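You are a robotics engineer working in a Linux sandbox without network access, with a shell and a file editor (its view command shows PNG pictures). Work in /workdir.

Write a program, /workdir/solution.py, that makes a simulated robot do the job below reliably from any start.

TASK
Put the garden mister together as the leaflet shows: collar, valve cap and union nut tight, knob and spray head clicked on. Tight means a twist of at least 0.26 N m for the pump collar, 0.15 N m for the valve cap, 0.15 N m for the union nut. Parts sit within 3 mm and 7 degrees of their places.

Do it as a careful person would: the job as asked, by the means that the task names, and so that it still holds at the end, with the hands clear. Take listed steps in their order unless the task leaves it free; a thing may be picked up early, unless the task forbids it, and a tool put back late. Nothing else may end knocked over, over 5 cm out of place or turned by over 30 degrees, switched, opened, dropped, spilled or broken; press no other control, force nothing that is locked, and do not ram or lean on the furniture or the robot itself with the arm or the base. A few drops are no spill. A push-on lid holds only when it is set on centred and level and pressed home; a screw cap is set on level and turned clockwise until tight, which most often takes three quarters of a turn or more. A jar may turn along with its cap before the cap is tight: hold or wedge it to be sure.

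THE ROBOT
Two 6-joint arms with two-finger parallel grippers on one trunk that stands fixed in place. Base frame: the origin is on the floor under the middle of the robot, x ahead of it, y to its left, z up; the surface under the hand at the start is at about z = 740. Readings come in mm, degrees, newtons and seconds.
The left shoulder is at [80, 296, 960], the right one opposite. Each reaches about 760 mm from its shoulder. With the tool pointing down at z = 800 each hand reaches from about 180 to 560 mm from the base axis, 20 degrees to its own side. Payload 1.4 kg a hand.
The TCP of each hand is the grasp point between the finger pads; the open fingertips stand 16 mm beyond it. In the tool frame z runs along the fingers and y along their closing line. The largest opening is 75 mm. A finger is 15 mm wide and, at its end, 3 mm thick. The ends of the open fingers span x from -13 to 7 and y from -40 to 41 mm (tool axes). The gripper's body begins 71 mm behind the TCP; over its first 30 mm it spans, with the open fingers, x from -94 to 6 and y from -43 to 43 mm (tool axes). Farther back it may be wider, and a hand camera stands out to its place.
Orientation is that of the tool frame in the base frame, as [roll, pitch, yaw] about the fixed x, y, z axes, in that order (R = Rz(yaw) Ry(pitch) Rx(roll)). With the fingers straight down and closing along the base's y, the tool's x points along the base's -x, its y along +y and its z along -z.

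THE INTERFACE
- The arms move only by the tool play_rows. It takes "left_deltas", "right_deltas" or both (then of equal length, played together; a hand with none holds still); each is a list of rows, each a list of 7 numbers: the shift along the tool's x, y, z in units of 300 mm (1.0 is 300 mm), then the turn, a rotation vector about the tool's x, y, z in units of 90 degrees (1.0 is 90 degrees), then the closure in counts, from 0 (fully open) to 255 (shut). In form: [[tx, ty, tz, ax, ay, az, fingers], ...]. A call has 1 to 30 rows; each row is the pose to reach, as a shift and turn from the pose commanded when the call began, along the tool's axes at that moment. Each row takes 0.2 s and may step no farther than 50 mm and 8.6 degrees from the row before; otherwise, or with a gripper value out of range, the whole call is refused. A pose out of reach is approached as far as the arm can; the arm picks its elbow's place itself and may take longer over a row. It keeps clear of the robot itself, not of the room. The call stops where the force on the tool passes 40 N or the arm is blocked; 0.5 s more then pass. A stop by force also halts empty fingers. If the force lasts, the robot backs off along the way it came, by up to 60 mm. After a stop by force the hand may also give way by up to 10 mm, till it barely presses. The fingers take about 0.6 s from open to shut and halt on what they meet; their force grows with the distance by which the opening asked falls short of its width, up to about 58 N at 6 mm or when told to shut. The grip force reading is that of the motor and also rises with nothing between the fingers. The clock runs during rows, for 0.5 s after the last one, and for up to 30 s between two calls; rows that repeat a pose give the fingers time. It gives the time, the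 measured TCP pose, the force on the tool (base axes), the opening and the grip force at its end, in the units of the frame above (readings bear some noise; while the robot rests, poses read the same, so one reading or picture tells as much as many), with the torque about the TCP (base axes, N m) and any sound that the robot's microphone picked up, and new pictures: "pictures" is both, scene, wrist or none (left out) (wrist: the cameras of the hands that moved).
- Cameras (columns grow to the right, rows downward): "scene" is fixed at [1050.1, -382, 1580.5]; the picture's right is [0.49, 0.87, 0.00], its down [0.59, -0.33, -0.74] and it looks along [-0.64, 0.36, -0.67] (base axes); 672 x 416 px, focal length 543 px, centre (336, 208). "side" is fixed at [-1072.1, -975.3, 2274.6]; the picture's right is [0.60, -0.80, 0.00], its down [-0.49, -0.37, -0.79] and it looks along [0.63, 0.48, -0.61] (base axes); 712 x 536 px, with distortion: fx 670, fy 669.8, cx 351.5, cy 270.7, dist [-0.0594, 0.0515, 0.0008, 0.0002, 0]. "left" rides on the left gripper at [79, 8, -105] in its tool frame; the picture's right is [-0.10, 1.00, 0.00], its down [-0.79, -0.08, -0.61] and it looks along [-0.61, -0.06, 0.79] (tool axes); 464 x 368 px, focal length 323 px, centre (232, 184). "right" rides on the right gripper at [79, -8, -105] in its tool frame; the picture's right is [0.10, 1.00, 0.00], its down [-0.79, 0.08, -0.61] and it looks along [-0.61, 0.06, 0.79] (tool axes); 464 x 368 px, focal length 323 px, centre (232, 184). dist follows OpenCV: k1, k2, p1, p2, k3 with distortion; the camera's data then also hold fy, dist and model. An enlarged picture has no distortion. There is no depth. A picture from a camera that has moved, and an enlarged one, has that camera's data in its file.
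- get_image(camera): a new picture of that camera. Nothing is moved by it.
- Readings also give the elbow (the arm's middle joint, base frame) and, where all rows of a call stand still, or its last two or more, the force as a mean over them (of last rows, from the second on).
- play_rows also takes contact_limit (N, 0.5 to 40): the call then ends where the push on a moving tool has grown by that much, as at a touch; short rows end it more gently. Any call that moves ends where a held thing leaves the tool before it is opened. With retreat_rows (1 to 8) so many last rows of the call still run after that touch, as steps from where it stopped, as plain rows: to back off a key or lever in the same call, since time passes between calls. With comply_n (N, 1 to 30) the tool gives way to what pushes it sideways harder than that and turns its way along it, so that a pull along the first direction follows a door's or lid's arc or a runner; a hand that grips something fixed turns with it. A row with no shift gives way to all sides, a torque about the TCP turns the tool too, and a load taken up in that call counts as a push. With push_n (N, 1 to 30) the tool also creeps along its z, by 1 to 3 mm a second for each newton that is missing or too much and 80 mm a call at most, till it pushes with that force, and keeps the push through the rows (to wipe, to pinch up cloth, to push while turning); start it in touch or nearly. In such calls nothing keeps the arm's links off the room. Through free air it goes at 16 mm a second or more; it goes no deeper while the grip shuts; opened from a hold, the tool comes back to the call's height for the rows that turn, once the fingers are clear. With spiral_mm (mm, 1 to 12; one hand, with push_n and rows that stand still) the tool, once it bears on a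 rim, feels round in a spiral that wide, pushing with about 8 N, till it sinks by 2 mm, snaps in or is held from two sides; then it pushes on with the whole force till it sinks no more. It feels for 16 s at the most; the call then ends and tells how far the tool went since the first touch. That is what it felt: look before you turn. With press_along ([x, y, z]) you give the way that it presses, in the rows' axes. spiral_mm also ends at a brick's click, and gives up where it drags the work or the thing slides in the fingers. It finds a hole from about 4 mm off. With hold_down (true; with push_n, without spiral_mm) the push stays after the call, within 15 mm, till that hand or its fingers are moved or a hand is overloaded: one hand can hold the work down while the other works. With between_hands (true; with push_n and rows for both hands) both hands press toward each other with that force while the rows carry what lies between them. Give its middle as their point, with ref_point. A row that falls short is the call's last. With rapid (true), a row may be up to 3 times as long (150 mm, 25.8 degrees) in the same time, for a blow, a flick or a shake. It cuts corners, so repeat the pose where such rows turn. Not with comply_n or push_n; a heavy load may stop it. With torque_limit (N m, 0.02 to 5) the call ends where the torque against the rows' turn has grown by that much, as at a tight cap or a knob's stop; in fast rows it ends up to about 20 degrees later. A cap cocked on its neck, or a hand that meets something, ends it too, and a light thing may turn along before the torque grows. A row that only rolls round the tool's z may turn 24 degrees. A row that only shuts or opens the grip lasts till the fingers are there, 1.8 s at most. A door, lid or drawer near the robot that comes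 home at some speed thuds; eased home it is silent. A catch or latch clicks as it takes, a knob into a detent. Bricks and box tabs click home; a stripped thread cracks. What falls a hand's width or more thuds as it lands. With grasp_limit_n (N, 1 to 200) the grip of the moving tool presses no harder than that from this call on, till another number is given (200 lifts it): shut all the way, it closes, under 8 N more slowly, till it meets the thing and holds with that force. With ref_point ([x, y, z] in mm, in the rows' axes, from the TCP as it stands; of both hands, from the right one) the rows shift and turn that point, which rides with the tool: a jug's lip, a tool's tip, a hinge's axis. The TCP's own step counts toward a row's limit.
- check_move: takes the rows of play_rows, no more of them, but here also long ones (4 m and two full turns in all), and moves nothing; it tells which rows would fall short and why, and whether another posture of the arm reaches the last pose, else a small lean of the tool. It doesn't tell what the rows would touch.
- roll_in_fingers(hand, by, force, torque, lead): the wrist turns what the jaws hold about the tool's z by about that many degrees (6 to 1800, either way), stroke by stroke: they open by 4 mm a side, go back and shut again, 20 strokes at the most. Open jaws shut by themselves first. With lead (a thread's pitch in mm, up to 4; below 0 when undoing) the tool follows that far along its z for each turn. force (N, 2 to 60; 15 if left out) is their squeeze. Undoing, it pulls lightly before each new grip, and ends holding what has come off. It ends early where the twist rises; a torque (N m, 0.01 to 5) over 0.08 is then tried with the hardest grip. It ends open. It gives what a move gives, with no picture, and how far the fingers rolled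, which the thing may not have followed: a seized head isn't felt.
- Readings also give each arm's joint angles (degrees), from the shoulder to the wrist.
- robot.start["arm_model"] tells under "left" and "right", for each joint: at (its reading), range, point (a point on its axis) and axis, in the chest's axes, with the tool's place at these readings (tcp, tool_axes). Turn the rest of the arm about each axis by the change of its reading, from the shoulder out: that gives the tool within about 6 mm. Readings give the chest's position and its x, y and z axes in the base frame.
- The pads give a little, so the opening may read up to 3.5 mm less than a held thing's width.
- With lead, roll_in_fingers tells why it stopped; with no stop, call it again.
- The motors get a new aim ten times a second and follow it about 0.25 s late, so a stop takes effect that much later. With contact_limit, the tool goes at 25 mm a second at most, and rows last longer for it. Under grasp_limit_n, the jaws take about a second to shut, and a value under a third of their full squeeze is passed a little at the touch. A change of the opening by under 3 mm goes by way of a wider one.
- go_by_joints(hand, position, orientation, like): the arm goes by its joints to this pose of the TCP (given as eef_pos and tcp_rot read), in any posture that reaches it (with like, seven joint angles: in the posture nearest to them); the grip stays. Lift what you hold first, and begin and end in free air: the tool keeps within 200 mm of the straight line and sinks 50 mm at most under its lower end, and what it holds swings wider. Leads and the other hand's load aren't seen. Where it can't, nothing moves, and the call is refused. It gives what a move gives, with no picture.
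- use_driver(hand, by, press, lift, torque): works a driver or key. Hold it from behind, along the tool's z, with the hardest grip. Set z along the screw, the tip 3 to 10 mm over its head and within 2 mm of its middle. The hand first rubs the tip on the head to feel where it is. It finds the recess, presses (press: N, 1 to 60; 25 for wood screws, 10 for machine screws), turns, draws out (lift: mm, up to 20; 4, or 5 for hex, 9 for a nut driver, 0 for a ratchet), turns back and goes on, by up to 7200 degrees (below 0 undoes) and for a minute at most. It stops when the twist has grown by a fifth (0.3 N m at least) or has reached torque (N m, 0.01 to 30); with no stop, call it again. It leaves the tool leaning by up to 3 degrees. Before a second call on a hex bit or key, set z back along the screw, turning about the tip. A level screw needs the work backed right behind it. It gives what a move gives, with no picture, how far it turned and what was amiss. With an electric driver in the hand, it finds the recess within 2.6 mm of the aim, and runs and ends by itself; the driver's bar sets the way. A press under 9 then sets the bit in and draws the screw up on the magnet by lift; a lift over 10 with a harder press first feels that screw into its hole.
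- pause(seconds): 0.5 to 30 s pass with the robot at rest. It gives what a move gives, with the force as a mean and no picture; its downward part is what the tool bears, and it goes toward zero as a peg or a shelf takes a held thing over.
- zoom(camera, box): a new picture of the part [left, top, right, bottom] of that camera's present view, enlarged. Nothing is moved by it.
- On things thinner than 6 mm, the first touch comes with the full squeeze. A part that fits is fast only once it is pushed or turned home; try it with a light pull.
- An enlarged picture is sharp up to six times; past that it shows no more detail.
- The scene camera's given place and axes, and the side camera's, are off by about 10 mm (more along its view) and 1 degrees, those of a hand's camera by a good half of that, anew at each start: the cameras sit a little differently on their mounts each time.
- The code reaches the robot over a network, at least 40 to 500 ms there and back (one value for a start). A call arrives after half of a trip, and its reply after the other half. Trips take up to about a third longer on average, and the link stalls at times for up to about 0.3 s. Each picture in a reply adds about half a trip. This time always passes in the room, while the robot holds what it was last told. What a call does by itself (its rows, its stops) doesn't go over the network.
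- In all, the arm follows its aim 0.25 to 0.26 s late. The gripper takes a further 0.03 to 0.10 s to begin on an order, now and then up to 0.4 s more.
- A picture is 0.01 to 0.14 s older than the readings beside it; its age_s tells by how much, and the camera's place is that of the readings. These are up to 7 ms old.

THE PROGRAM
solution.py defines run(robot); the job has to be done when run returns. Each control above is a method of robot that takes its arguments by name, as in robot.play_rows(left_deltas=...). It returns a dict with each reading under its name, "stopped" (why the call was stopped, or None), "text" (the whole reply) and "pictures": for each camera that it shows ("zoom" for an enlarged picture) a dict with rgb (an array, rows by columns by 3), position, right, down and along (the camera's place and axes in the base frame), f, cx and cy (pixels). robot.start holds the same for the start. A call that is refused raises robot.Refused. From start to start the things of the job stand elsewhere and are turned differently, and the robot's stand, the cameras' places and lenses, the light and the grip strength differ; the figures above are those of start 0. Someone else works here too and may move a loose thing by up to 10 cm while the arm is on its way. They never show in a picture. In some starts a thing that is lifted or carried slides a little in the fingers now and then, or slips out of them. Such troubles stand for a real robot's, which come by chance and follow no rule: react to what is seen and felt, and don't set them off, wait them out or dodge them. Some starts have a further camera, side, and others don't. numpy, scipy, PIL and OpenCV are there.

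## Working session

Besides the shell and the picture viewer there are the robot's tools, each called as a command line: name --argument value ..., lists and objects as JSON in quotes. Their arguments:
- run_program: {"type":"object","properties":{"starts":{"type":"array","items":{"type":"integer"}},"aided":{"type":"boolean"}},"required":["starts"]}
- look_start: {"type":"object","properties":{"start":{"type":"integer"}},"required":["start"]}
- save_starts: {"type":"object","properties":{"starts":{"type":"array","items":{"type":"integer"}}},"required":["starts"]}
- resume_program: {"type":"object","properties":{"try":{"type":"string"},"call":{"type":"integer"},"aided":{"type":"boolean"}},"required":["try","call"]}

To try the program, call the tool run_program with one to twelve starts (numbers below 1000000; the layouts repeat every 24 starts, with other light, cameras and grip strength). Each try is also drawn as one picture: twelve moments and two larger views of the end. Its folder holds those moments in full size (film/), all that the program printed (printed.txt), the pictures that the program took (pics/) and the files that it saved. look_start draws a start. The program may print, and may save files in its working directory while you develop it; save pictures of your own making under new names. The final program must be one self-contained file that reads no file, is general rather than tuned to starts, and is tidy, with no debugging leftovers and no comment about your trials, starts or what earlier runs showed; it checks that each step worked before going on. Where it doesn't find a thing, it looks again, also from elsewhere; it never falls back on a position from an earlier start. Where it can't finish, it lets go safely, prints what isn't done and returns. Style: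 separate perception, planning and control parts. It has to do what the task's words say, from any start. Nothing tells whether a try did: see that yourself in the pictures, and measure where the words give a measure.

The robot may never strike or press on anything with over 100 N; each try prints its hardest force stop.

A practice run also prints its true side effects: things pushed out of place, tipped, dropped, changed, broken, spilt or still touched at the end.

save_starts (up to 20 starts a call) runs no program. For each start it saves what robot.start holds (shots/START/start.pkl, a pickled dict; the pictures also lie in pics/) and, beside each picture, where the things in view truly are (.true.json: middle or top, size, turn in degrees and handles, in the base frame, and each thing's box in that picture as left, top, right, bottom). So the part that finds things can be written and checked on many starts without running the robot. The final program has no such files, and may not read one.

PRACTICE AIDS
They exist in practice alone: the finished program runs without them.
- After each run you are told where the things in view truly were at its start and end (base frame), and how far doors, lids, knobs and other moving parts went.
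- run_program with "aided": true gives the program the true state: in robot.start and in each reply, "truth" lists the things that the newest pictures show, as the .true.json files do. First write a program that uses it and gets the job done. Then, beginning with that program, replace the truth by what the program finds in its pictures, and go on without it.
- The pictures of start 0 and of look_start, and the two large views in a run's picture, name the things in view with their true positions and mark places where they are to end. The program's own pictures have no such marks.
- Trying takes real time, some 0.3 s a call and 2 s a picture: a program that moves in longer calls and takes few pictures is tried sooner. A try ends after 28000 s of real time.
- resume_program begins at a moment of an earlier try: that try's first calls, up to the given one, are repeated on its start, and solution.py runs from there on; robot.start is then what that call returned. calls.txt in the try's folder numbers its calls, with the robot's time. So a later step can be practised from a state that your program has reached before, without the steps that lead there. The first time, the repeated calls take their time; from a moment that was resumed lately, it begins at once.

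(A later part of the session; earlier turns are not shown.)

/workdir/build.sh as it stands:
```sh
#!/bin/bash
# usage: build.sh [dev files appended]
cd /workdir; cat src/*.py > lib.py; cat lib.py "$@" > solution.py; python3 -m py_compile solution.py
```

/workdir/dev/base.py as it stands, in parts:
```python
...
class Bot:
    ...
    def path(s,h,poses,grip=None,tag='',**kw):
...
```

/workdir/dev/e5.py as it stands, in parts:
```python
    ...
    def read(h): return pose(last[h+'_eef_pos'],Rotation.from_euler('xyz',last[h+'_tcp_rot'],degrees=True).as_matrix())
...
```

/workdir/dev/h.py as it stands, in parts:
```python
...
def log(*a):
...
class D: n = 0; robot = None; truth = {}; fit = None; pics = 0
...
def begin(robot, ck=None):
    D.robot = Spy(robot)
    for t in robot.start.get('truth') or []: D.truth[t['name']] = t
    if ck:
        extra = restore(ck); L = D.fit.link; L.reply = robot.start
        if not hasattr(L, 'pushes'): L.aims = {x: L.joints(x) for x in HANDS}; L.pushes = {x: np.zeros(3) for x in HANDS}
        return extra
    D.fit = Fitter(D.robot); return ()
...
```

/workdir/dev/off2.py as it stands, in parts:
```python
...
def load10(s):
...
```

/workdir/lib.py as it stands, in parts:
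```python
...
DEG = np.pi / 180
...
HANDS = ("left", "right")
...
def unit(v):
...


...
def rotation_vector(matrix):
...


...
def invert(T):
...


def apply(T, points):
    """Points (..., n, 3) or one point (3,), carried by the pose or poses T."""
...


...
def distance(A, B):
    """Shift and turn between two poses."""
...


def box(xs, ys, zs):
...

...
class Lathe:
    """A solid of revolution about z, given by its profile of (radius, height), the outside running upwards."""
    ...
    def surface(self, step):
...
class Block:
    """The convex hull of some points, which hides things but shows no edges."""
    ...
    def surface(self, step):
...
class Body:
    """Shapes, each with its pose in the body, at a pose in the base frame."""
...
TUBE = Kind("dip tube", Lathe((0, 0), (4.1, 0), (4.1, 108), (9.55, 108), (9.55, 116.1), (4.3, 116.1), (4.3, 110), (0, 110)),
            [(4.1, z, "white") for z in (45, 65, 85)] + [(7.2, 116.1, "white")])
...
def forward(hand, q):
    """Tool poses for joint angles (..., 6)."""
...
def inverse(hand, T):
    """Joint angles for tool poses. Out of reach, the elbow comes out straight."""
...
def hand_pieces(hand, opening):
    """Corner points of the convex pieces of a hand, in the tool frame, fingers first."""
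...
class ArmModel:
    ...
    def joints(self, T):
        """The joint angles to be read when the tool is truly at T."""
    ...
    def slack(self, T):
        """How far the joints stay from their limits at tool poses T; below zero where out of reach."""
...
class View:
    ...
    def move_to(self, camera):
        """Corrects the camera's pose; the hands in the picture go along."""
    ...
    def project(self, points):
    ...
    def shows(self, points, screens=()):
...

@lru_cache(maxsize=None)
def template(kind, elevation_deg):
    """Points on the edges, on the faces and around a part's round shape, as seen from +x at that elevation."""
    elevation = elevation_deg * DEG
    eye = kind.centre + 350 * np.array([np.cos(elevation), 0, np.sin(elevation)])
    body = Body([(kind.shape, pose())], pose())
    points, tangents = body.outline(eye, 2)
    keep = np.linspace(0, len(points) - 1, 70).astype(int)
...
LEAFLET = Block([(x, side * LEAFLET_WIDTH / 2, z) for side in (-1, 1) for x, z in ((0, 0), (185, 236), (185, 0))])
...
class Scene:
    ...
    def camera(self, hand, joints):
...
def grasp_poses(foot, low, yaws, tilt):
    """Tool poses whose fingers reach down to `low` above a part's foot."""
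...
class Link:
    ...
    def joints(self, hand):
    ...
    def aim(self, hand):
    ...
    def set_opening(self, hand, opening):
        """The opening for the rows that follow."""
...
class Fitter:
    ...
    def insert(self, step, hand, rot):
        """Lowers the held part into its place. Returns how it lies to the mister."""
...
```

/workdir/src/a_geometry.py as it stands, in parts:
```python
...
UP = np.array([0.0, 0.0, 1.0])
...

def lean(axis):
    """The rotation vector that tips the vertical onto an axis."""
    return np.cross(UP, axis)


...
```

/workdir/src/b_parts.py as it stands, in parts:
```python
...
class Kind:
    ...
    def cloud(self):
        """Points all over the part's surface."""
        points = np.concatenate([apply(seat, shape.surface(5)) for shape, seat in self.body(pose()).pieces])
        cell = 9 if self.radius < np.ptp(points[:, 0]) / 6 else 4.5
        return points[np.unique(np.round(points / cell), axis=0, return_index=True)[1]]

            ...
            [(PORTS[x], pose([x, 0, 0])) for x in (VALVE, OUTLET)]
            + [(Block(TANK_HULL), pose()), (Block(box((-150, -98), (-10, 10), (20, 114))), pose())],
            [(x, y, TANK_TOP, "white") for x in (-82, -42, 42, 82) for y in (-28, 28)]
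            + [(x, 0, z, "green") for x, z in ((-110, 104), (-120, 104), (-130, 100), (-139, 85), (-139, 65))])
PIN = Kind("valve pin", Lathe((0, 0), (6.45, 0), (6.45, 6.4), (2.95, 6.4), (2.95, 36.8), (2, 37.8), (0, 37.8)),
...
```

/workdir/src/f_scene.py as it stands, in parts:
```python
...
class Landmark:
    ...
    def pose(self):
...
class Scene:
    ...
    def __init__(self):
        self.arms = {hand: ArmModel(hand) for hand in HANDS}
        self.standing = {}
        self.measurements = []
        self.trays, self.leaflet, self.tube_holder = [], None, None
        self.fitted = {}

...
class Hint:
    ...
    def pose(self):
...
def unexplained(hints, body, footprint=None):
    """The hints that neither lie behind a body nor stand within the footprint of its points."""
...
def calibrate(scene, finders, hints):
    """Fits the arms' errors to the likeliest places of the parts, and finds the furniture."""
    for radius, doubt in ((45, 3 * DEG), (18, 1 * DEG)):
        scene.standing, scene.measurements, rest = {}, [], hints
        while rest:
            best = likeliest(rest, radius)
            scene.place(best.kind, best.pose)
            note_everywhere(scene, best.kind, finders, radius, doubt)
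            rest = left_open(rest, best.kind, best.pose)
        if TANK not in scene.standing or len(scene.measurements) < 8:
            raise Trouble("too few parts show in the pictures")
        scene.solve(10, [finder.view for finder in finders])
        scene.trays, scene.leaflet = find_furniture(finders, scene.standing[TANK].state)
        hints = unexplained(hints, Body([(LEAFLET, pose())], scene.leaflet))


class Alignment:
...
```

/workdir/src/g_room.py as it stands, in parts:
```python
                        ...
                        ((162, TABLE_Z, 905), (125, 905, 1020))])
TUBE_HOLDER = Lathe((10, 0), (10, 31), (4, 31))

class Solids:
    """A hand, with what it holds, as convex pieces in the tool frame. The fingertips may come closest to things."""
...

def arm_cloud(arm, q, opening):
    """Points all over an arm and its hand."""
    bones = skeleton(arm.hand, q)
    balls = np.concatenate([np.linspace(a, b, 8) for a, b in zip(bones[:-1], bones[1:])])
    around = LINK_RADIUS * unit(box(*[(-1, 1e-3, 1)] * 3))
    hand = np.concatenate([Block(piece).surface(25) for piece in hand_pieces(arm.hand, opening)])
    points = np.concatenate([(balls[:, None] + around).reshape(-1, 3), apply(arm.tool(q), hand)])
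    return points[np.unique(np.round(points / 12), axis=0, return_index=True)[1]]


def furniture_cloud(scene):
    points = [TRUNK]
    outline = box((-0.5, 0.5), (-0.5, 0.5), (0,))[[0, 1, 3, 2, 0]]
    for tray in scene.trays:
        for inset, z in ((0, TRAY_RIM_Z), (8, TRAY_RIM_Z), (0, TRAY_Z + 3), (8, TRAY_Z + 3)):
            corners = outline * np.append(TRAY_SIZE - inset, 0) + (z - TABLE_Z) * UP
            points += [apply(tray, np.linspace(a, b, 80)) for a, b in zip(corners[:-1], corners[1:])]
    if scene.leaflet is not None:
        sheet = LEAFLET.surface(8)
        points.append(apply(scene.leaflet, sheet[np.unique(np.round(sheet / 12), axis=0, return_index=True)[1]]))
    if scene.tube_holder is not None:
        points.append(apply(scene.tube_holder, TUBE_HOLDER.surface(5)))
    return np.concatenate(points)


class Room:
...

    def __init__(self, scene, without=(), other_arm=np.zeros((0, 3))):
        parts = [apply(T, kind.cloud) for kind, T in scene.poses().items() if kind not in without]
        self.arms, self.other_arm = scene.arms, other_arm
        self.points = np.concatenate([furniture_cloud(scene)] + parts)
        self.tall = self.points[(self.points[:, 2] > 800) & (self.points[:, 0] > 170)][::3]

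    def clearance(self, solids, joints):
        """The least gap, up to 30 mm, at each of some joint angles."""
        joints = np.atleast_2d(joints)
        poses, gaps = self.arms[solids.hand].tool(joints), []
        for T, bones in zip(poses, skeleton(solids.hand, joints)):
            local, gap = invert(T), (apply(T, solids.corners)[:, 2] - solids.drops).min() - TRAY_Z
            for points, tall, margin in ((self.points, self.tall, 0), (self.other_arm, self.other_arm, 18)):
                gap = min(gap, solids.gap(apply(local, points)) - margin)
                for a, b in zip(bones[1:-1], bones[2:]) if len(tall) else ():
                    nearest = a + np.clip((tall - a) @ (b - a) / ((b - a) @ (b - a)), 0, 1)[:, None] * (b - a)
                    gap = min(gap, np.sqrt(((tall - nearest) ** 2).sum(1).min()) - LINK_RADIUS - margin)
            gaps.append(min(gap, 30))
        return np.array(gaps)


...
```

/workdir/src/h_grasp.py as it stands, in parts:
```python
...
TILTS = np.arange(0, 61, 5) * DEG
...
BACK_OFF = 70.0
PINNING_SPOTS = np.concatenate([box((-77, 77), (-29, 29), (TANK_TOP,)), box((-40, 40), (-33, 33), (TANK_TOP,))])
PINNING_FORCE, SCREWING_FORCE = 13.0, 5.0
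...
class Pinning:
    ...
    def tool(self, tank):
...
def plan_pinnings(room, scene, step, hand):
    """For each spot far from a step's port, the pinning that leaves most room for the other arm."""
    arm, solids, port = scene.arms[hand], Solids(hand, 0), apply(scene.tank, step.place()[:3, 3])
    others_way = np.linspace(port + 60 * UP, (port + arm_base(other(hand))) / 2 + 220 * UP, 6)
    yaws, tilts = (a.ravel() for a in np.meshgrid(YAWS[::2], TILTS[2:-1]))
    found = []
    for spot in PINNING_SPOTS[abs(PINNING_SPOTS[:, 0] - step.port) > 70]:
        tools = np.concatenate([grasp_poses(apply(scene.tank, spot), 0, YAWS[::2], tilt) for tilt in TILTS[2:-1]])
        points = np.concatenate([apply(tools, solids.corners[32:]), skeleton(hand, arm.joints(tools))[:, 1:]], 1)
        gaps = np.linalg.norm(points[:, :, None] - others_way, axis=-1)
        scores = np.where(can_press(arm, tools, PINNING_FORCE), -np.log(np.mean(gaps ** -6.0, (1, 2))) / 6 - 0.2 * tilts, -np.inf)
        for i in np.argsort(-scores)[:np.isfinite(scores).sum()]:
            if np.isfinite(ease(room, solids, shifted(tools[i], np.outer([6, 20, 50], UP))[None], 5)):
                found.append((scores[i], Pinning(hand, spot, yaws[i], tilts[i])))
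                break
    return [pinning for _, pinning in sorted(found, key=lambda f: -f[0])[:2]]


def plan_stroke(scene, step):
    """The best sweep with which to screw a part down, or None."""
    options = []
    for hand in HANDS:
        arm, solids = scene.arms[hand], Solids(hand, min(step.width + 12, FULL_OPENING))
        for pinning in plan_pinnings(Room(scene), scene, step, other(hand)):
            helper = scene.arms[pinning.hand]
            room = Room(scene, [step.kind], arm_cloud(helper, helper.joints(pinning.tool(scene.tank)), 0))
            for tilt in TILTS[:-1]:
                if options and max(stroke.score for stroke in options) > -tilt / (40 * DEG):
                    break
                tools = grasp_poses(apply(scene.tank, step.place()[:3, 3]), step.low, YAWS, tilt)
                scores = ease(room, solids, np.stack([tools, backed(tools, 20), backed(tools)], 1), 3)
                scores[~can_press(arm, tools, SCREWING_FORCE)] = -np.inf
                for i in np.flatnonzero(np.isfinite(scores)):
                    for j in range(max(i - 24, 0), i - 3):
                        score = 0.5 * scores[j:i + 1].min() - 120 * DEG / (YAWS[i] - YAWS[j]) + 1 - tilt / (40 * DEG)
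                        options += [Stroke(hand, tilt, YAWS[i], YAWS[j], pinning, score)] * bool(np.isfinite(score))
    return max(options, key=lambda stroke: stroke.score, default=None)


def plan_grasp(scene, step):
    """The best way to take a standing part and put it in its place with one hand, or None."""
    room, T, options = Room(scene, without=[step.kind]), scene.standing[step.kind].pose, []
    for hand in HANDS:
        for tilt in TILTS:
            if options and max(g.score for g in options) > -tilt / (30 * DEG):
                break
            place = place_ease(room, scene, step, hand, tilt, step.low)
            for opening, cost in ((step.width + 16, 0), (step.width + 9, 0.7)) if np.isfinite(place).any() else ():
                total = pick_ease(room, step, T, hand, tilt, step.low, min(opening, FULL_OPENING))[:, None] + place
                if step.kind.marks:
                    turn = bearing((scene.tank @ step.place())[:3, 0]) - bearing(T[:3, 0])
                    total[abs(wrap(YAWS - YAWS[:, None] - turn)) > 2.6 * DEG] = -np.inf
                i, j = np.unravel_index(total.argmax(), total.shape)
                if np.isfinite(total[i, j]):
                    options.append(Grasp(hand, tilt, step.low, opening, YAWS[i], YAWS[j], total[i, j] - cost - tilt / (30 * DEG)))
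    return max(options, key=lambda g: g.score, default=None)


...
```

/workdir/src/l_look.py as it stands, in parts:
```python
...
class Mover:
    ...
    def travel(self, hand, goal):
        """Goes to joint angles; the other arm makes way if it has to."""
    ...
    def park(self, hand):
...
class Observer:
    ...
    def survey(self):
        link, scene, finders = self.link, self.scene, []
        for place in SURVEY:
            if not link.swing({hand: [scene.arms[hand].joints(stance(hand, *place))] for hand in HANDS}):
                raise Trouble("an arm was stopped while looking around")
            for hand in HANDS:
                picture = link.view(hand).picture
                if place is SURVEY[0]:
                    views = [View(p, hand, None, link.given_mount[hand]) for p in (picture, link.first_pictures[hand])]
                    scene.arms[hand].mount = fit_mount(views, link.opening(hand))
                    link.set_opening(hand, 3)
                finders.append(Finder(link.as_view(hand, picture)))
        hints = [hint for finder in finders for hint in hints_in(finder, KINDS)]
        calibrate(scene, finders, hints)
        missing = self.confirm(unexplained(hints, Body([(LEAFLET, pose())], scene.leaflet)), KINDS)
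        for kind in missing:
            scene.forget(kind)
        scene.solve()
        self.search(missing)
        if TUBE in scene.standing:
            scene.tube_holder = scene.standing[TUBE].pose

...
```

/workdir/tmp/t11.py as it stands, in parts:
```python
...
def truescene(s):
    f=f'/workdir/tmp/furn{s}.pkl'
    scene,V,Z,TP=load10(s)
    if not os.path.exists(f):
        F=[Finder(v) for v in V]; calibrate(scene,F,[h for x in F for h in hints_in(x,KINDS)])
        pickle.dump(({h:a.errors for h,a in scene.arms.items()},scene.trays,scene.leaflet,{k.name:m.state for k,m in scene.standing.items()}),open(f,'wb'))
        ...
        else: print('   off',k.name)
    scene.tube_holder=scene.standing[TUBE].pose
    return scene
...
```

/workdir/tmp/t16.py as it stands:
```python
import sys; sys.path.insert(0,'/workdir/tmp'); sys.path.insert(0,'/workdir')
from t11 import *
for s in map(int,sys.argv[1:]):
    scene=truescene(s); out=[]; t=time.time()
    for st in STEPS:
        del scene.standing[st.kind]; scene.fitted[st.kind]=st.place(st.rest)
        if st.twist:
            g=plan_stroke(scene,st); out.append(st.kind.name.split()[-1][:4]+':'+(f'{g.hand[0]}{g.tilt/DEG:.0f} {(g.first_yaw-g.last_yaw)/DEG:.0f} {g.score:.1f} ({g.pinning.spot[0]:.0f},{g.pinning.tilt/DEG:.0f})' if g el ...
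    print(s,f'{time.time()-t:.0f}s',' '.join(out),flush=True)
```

View /workdir/tmp/v.png

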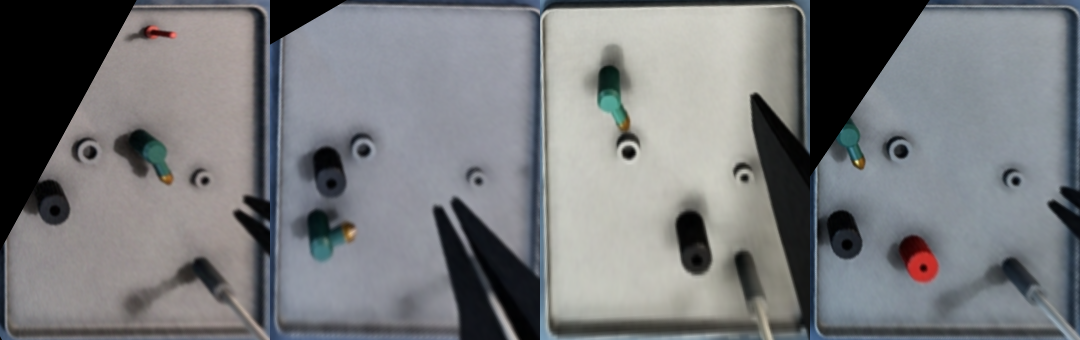

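```bash
cd /workdir && python3 - <<'EOF'
def sub(path, a, b, count=1):
    s=open(path).read(); assert a in s, (path,a[:50]); open(path,'w').write(s.replace(a,b,count))
sub('src/g_room.py','TUBE_HOLDER = Lathe((10, 0), (10, 31), (4, 31))','SOCKETS = ((100, 70, 10, 31), (10, 70, 10, 11), (-20, -46, 13, 11))  # x, y, radius and height, on the tray of the dip tube')
sub('src/g_room.py','''    if scene.tube_holder is not None:
        points.append(apply(scene.tube_holder, TUBE_HOLDER.surface(5)))''','''    for x, y, radius, height in SOCKETS:
        points.append(apply(scene.socket_tray, Lathe((radius, 0), (radius, height), (4, height)).surface(5) + [x, y, 4]))''')
sub('src/f_scene.py','self.trays, self.leaflet, self.tube_holder = [], None, None','self.trays, self.socket_tray, self.leaflet = [], None, None')
sub('src/f_scene.py','''        hints = unexplained(hints, Body([(LEAFLET, pose())], scene.leaflet))
''','''        hints = unexplained(hints, Body([(LEAFLET, pose())], scene.leaflet))
    scene.socket_tray = scene.trays[1]
''')
sub('src/l_look.py','''            scene.tube_holder = scene.standing[TUBE].pose''','''            scene.socket_tray = min(scene.trays, key=lambda T: distance(T, scene.standing[TUBE].pose)[0])''')
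sub('tmp/t11.py','scene.tube_holder=scene.standing[TUBE].pose','scene.socket_tray=scene.trays[1]')
sub('dev/h.py',"L.reply = robot.start\n","L.reply = robot.start; D.fit.scene.socket_tray = D.fit.scene.trays[1]\n")
EOF
cat > dev/x5.py <<'EOF'
@guarded
def run(robot):
    begin(robot,'/workdir/runs/013_start2/ck_survey.pkl'); f=D.fit; link,scene=f.link,f.scene; rng=np.random.default_rng(1); data=[]
    for h in HANDS: scene.arms[h].errors=np.zeros(18)
    for yawl,tl in ((-50,55),(-20,30)):
        f.mover.park('right'); link.set_opening('left',0); link.set_opening('right',70)
        f.mover.travel('left',inverse('left',grasp_poses(np.array([480,50,960.]),0,yawl*DEG,tl*DEG)))
        f.mover.travel('right',inverse('right',grasp_poses(np.array([480,-200,970.]),0,30*DEG,40*DEG)))
        q=link.joints('left'); T=forward('left',q)
        hand=apply(T,np.concatenate([Block(p).surface(6) for p in hand_pieces('left',0)])); S=Solids('right',70); n=0
        while n<45:
            G_=grasp_poses(np.array([480,-40,965.])+rng.normal(0,1,3)*[35,35,12],0,rng.uniform(-20,100)*DEG,rng.uniform(20,55)*DEG)
            if scene.arms['right'].slack(G_)<5*DEG: continue
            gap=S.gap(apply(invert(G_),hand))+5
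            if not -5<gap<44: continue
            n+=1; m=invert(link.aim('right'))@G_
            r=D.robot.check_move(right_deltas=[np.r_[m[:3,3]/300,rotation_vector(m[:3,:3])/(90*DEG),20].tolist()])
            L=apply(invert(G_),hand); i=np.argmin(np.maximum.reduceat(L@S.planes[:,:3].T+S.planes[:,3],S.starts,axis=1).min(1))
            data.append((round(gap),'X' if 'other arm' in r['text'] else '.',L[i].round().astype(int).tolist(),apply(invert(T),hand[i]).round().astype(int).tolist()))
            if n==1: log(r['text'][:300])
    for d in sorted(data): log(*d)
EOF
./build.sh dev/h.py dev/x5.py
```

```text
(no output)
```

resume_program --try "013_start2" --call 46 --aided true

```text
start 2: the program ran to its end; ended at 122 s after 96 calls; force stops 0; side effects: none; picture: runs/023_start2/film.png
truly, at the start (base frame, mm): garden mister tank middle [518.0, -31.0, 811.0], turned -85.0 degrees; neck seal middle [551.0, 233.0, 748.0], turned 152.0 degrees; pump barrel middle [433.0, 473.0, 790.0], turned -135.0 degrees; pump plunger middle [391.0, 303.0, 811.0], turned 125.0 degrees; guide bush middle [336.0, -40.0, 752.0], turned -175.0 degrees; valve pin middle [358.0, -111.0, 759.0], turned -105.0 degrees; valve spring middle [385.0, -36.0, 750.0], turned 85.0 degrees; dip tube middle [585.0, -270.0, 802.0], turned -90.0 degrees; riser pipe middle [472.0, -188.0, 777.0], turned 29.0 degrees; pump collar middle [353.0, 61.0, 755.0], turned 77.0 degrees; pump knob middle [306.0, 327.0, 755.0], turned 17.0 degrees; valve cap middle [679.0, -488.0, 751.0], turned 5.0 degrees; union nut middle [482.0, -420.0, 757.0], turned 58.0 degrees; spray head middle [537.0, -416.0, 759.0], turned -157.0 degrees; parts tray middle [485.0, -340.0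, 757.0], turned -90.0 degrees; parts tray middle [485.0, 290.0, 746.0], turned -90.0 degrees
truly, at the end (base frame, mm): garden mister tank middle [518.0, -31.0, 811.0], turned -85.0 degrees; neck seal middle [551.0, 233.0, 748.0], turned 152.0 degrees; pump barrel middle [433.0, 473.0, 790.0], turned -135.0 degrees; pump plunger middle [391.0, 303.0, 811.0], turned 125.0 degrees; guide bush middle [336.0, -40.0, 752.0], turned -175.0 degrees; valve pin middle [358.0, -111.0, 759.0], turned -105.0 degrees; valve spring middle [385.0, -36.0, 750.0], turned 85.0 degrees; dip tube middle [585.0, -270.0, 802.0], turned -90.0 degrees; riser pipe middle [472.0, -188.0, 777.0], turned 29.0 degrees; pump collar middle [353.0, 61.0, 755.0], turned 77.0 degrees; pump knob middle [306.0, 327.0, 755.0], turned 17.0 degrees; valve cap middle [679.0, -488.0, 751.0], turned 5.0 degrees; union nut middle [482.0, -420.0, 757.0], turned 58.0 degrees; spray head middle [537.0, -416.0, 759.0], turned -157.0 degrees; parts tray middle [485.0, -340.0, 757.0], turned -90.0 degrees; parts tray middle [485.0, 290.0, 746.0], turned -90.0 degrees
```

```bash
cd /workdir && head -3 runs/023_start2/log.txt | cut -c1-250; grep -E "^\[[0-9]+\] -?[0-9]+ [X.]" runs/023_start2/log.txt | awk '{printf "%s%s ",$2,$3}'; echo; grep " X " runs/023_start2/log.txt | tail -8
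```

```text
[50] every row is in reach
[98] every row is in reach
[142] -4 . [-90, -41, -58] [-52, -46, -60]
-4. -4. -4. -4. -4. -3. -3. -3. -2. -2. -1. -1. 0. 0. 0. 0. 1. 1. 1. 1. 1. 3. 3. 3. 3. 3. 4. 5. 5. 6. 6X 7. 7. 8. 8. 8. 9. 9. 9. 10. 10. 12. 13. 13. 13. 14. 14. 15. 15. 16. 16. 16. 16. 16. 16X 18. 19. 19. 19. 21. 21. 22. 24. 25. 26. 26. 26. 27. 27. 27. 28. 28. 28. 29. 29. 29. 30. 30. 30. 31. 31. 32. 33. 34. 34. 35. 36. 39. 40. 42. 
[142] 6 X [-66, 64, -68] [-94, -35, -60]
[142] 16 X [-5, 77, -78] [-17, -46, -60]
```

```bash
cd /workdir && rm -f tmp/v.png; python3 - <<'EOF' 2>&1 | grep -v "off\|WARN"
import sys; sys.path.insert(0,'/workdir/tmp'); sys.path.insert(0,'/workdir')
from t11 import *
side=[];top=[]
for s in (0,1,2,3,4,8,9,11):
    scene=truescene(s); _,V,Z,TP=load10(s); T=scene.tank
    for v in V:
        v.move_to(scene.camera(v.hand,v.joints)); e=apply(invert(T),v.eye)-[-120,0,90]
        ok=v.shows(apply(T,box((-150,-95),(0,),(40,118)))).all()
        if ok: side.append((abs(unit(e)[1])/np.linalg.norm(e)**.5*(e[0]<30),v,T)); top.append((abs(unit(e*[0,1,1])[2])/np.linalg.norm(e)**.5,v,T))
ims=[]
for L,mode in ((side,0),(top,1)):
  for _,v,T in sorted(L,key=lambda a:-a[0])[:2]:
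    a,b=np.meshgrid(np.arange(-160,-60,1/3),np.arange(130,10,-1/3))
    P=np.stack([a,0*a,b],-1) if mode==0 else np.stack([a,b-70,0*a+108],-1)
    im=cv2.remap(v.image,v.project(apply(T,P.reshape(-1,3))).reshape(*a.shape,2).astype(np.float32),None,cv2.INTER_CUBIC).clip(0,255).astype(np.uint8)
    im[::30,::3]=255,0,0; im[::3,::30]=255,0,0; ims.append(im); print(apply(invert(T),v.eye).round())
cv2.imwrite('/workdir/tmp/v.png',np.hstack(ims)[...,::-1])
EOF
```

```text
[-187.  363.  346.]
[-267. -506.  299.]
[-339.  -71.  339.]
[-411.  -86.  342.]
```

View /workdir/tmp/v.png

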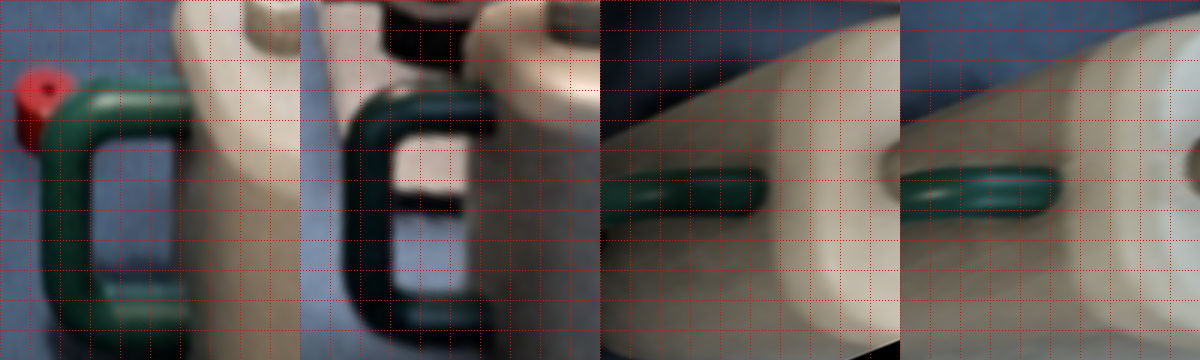

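```bash
cd /workdir && python3 - <<'EOF'
def sub(path, a, b, count=1):
    s=open(path).read(); assert a in s, (path,a[:50]); open(path,'w').write(s.replace(a,b,count))
sub('src/g_room.py','''    hand = np.concatenate([Block(piece).surface(25) for piece in hand_pieces(arm.hand, opening)])
    points = np.concatenate([(balls[:, None] + around).reshape(-1, 3), apply(arm.tool(q), hand)])
    return points[np.unique(np.round(points / 12), axis=0, return_index=True)[1]]''','''    return np.concatenate([(balls[:, None] + around).reshape(-1, 3), apply(arm.tool(q), hand_cloud(arm.hand, round(opening)))])''')
sub('src/g_room.py','def arm_cloud(','''@lru_cache(maxsize=None)
def hand_cloud(hand, opening):
    pieces = hand_pieces(hand, opening)
    return np.concatenate(pieces + [thinned(np.concatenate([Block(piece).surface(10) for piece in pieces]), 14)])


def arm_cloud(''')
sub('src/a_geometry.py','def lean(axis):\n    """The rotation vector that tips the vertical onto an axis."""\n    return np.cross(UP, axis)','def thinned(points, cell):\n    return points[np.unique(np.round(points / cell), axis=0, return_index=True)[1]]')
sub('src/g_room.py','''        sheet = LEAFLET.surface(8)
        points.append(apply(scene.leaflet, sheet[np.unique(np.round(sheet / 12), axis=0, return_index=True)[1]]))''','''        points.append(apply(scene.leaflet, thinned(LEAFLET.surface(8), 12)))''')
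sub('src/b_parts.py','''        cell = 9 if self.radius < np.ptp(points[:, 0]) / 6 else 4.5
        return points[np.unique(np.round(points / cell), axis=0, return_index=True)[1]]''','''        return thinned(points, 9 if np.ptp(points[:, 0]) > 150 else 4.5)''')
sub('src/b_parts.py','box((-150, -98), (-10, 10), (20, 114))','box((-147, -98), (-8, 8), (18, 103))')
sub('src/b_parts.py','((-110, 104), (-120, 104), (-130, 100), (-139, 85), (-139, 65))','((-110, 98), (-120, 98), (-130, 96), (-139, 82), (-139, 65))')
sub('src/g_room.py','other_arm=np.zeros((0, 3))):','other_arm=np.zeros((0, 3)), arm_margin=14):')
sub('src/g_room.py','self.arms, self.other_arm = scene.arms, other_arm','self.arms, self.other_arm, self.arm_margin = scene.arms, other_arm, arm_margin')
sub('src/g_room.py','(self.other_arm, self.other_arm, 18)','(self.other_arm, self.other_arm, self.arm_margin)')
sub('src/h_grasp.py','helper.joints(pinning.tool(scene.tank)), 0))','helper.joints(pinning.tool(scene.tank)), 0), 2)')
sub('src/h_grasp.py','box((-77, 77), (-29, 29)','box((-79, 79), (-29, 29)')
sub('src/h_grasp.py','[:2]]','[:3]]')
sub('src/h_grasp.py','TILTS[2:-1]','TILTS[2:]',2)
sub('src/h_grasp.py','for tilt in TILTS[:-1]:','for tilt in TILTS:')
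EOF
grep -n "lean(" src/*.py; ./build.sh; python3 tmp/t16.py 0 1 2 3 4 5 > tmp/a.txt 2>&1 & sleep 3; python3 tmp/t16.py 6 7 8 9 10 11 > tmp/b.txt 2>&1; wait; cat tmp/a.txt tmp/b.txt | grep -v off | tail -20
```

```text
0 14s cap:l25 80 -1.2 (-79,60) nut:l35 120 -0.9 (79,55) coll:l5 30 -3.7 (-79,60)
1 7s cap:r40 100 -1.3 (-79,60) nut:l40 95 -1.3 (79,60) coll:r50 80 -2.3 (-79,60)
2 10s cap:r30 110 -0.9 (-79,60) nut:l35 95 -1.2 (79,60) coll:r45 75 -2.0 (-79,60)
3 14s cap:l15 115 -0.6 (-79,60) nut:r35 110 -1.0 (79,60) coll:l45 100 -1.7 (-79,60)
4 15s cap:l30 105 -1.0 (-79,60) nut:r35 120 -0.9 (79,60) coll:l40 65 -2.7 (-79,60)
5 12s cap:l40 95 -1.4 (-79,60) nut:r35 120 -1.0 (79,60) coll:l45 75 -2.4 (-79,60)
6 12s cap:r40 105 -1.3 (-79,60) nut:l35 100 -1.2 (79,60) coll:r50 85 -2.1 (-79,60)
7 12s cap:r30 110 -0.9 (-79,45) nut:l45 65 -2.1 (79,60) coll:r50 75 -2.4 (-79,60)
8 13s cap:r30 110 -1.0 (-79,60) nut:l35 105 -1.1 (79,60) coll:r45 90 -1.9 (-79,60)
9 13s cap:r35 100 -1.1 (-79,20) nut:l35 115 -1.0 (79,60) coll:r45 75 -2.1 (-79,60)
10 17s cap:l15 120 -0.6 (-79,60) nut:r35 100 -1.2 (79,60) coll:l50 95 -1.7 (-79,60)
11 9s cap:r30 110 -0.9 (-79,10) nut:l30 120 -0.9 (79,60) coll:r45 100 -1.7 (-79,60)
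```

```bash
cd /workdir && wc -l src/*.py dev/*.py && cat build.sh && ls runs | tail -8
```

```text
   119 src/a_geometry.py
   247 src/b_parts.py
   143 src/c_arm.py
   230 src/d_vision.py
   161 src/e_detect.py
   269 src/f_scene.py
   129 src/g_room.py
   184 src/h_grasp.py
   164 src/k_control.py
   133 src/l_look.py
   193 src/m_skills.py
    76 dev/ba.py
    64 dev/ba2.py
    71 dev/base.py
    15 dev/e1.py
    30 dev/e2.py
    39 dev/e3.py
    15 dev/e4.py
    30 dev/e5.py
    22 dev/e6.py
    33 dev/fing.py
    84 dev/fit.py
    82 dev/h.py
    32 dev/kfit.py
    50 dev/off.py
    18 dev/off2.py
    34 dev/shapefit.py
    59 dev/shapes.py
    20 dev/shapes0.py
    23 dev/t.py
    38 dev/tankfit.py
    18 dev/x1.py
    16 dev/x2.py
     8 dev/x3.py
    20 dev/x4.py
    21 dev/x5.py
  2890 total
#!/bin/bash
# usage: build.sh [dev files appended]
cd /workdir; cat src/*.py > lib.py; cat lib.py "$@" > solution.py; python3 -m py_compile solution.py
018_start2
019_start2
020_start2
021_start0
021_start5
021_start7
022_start2
023_start2
```

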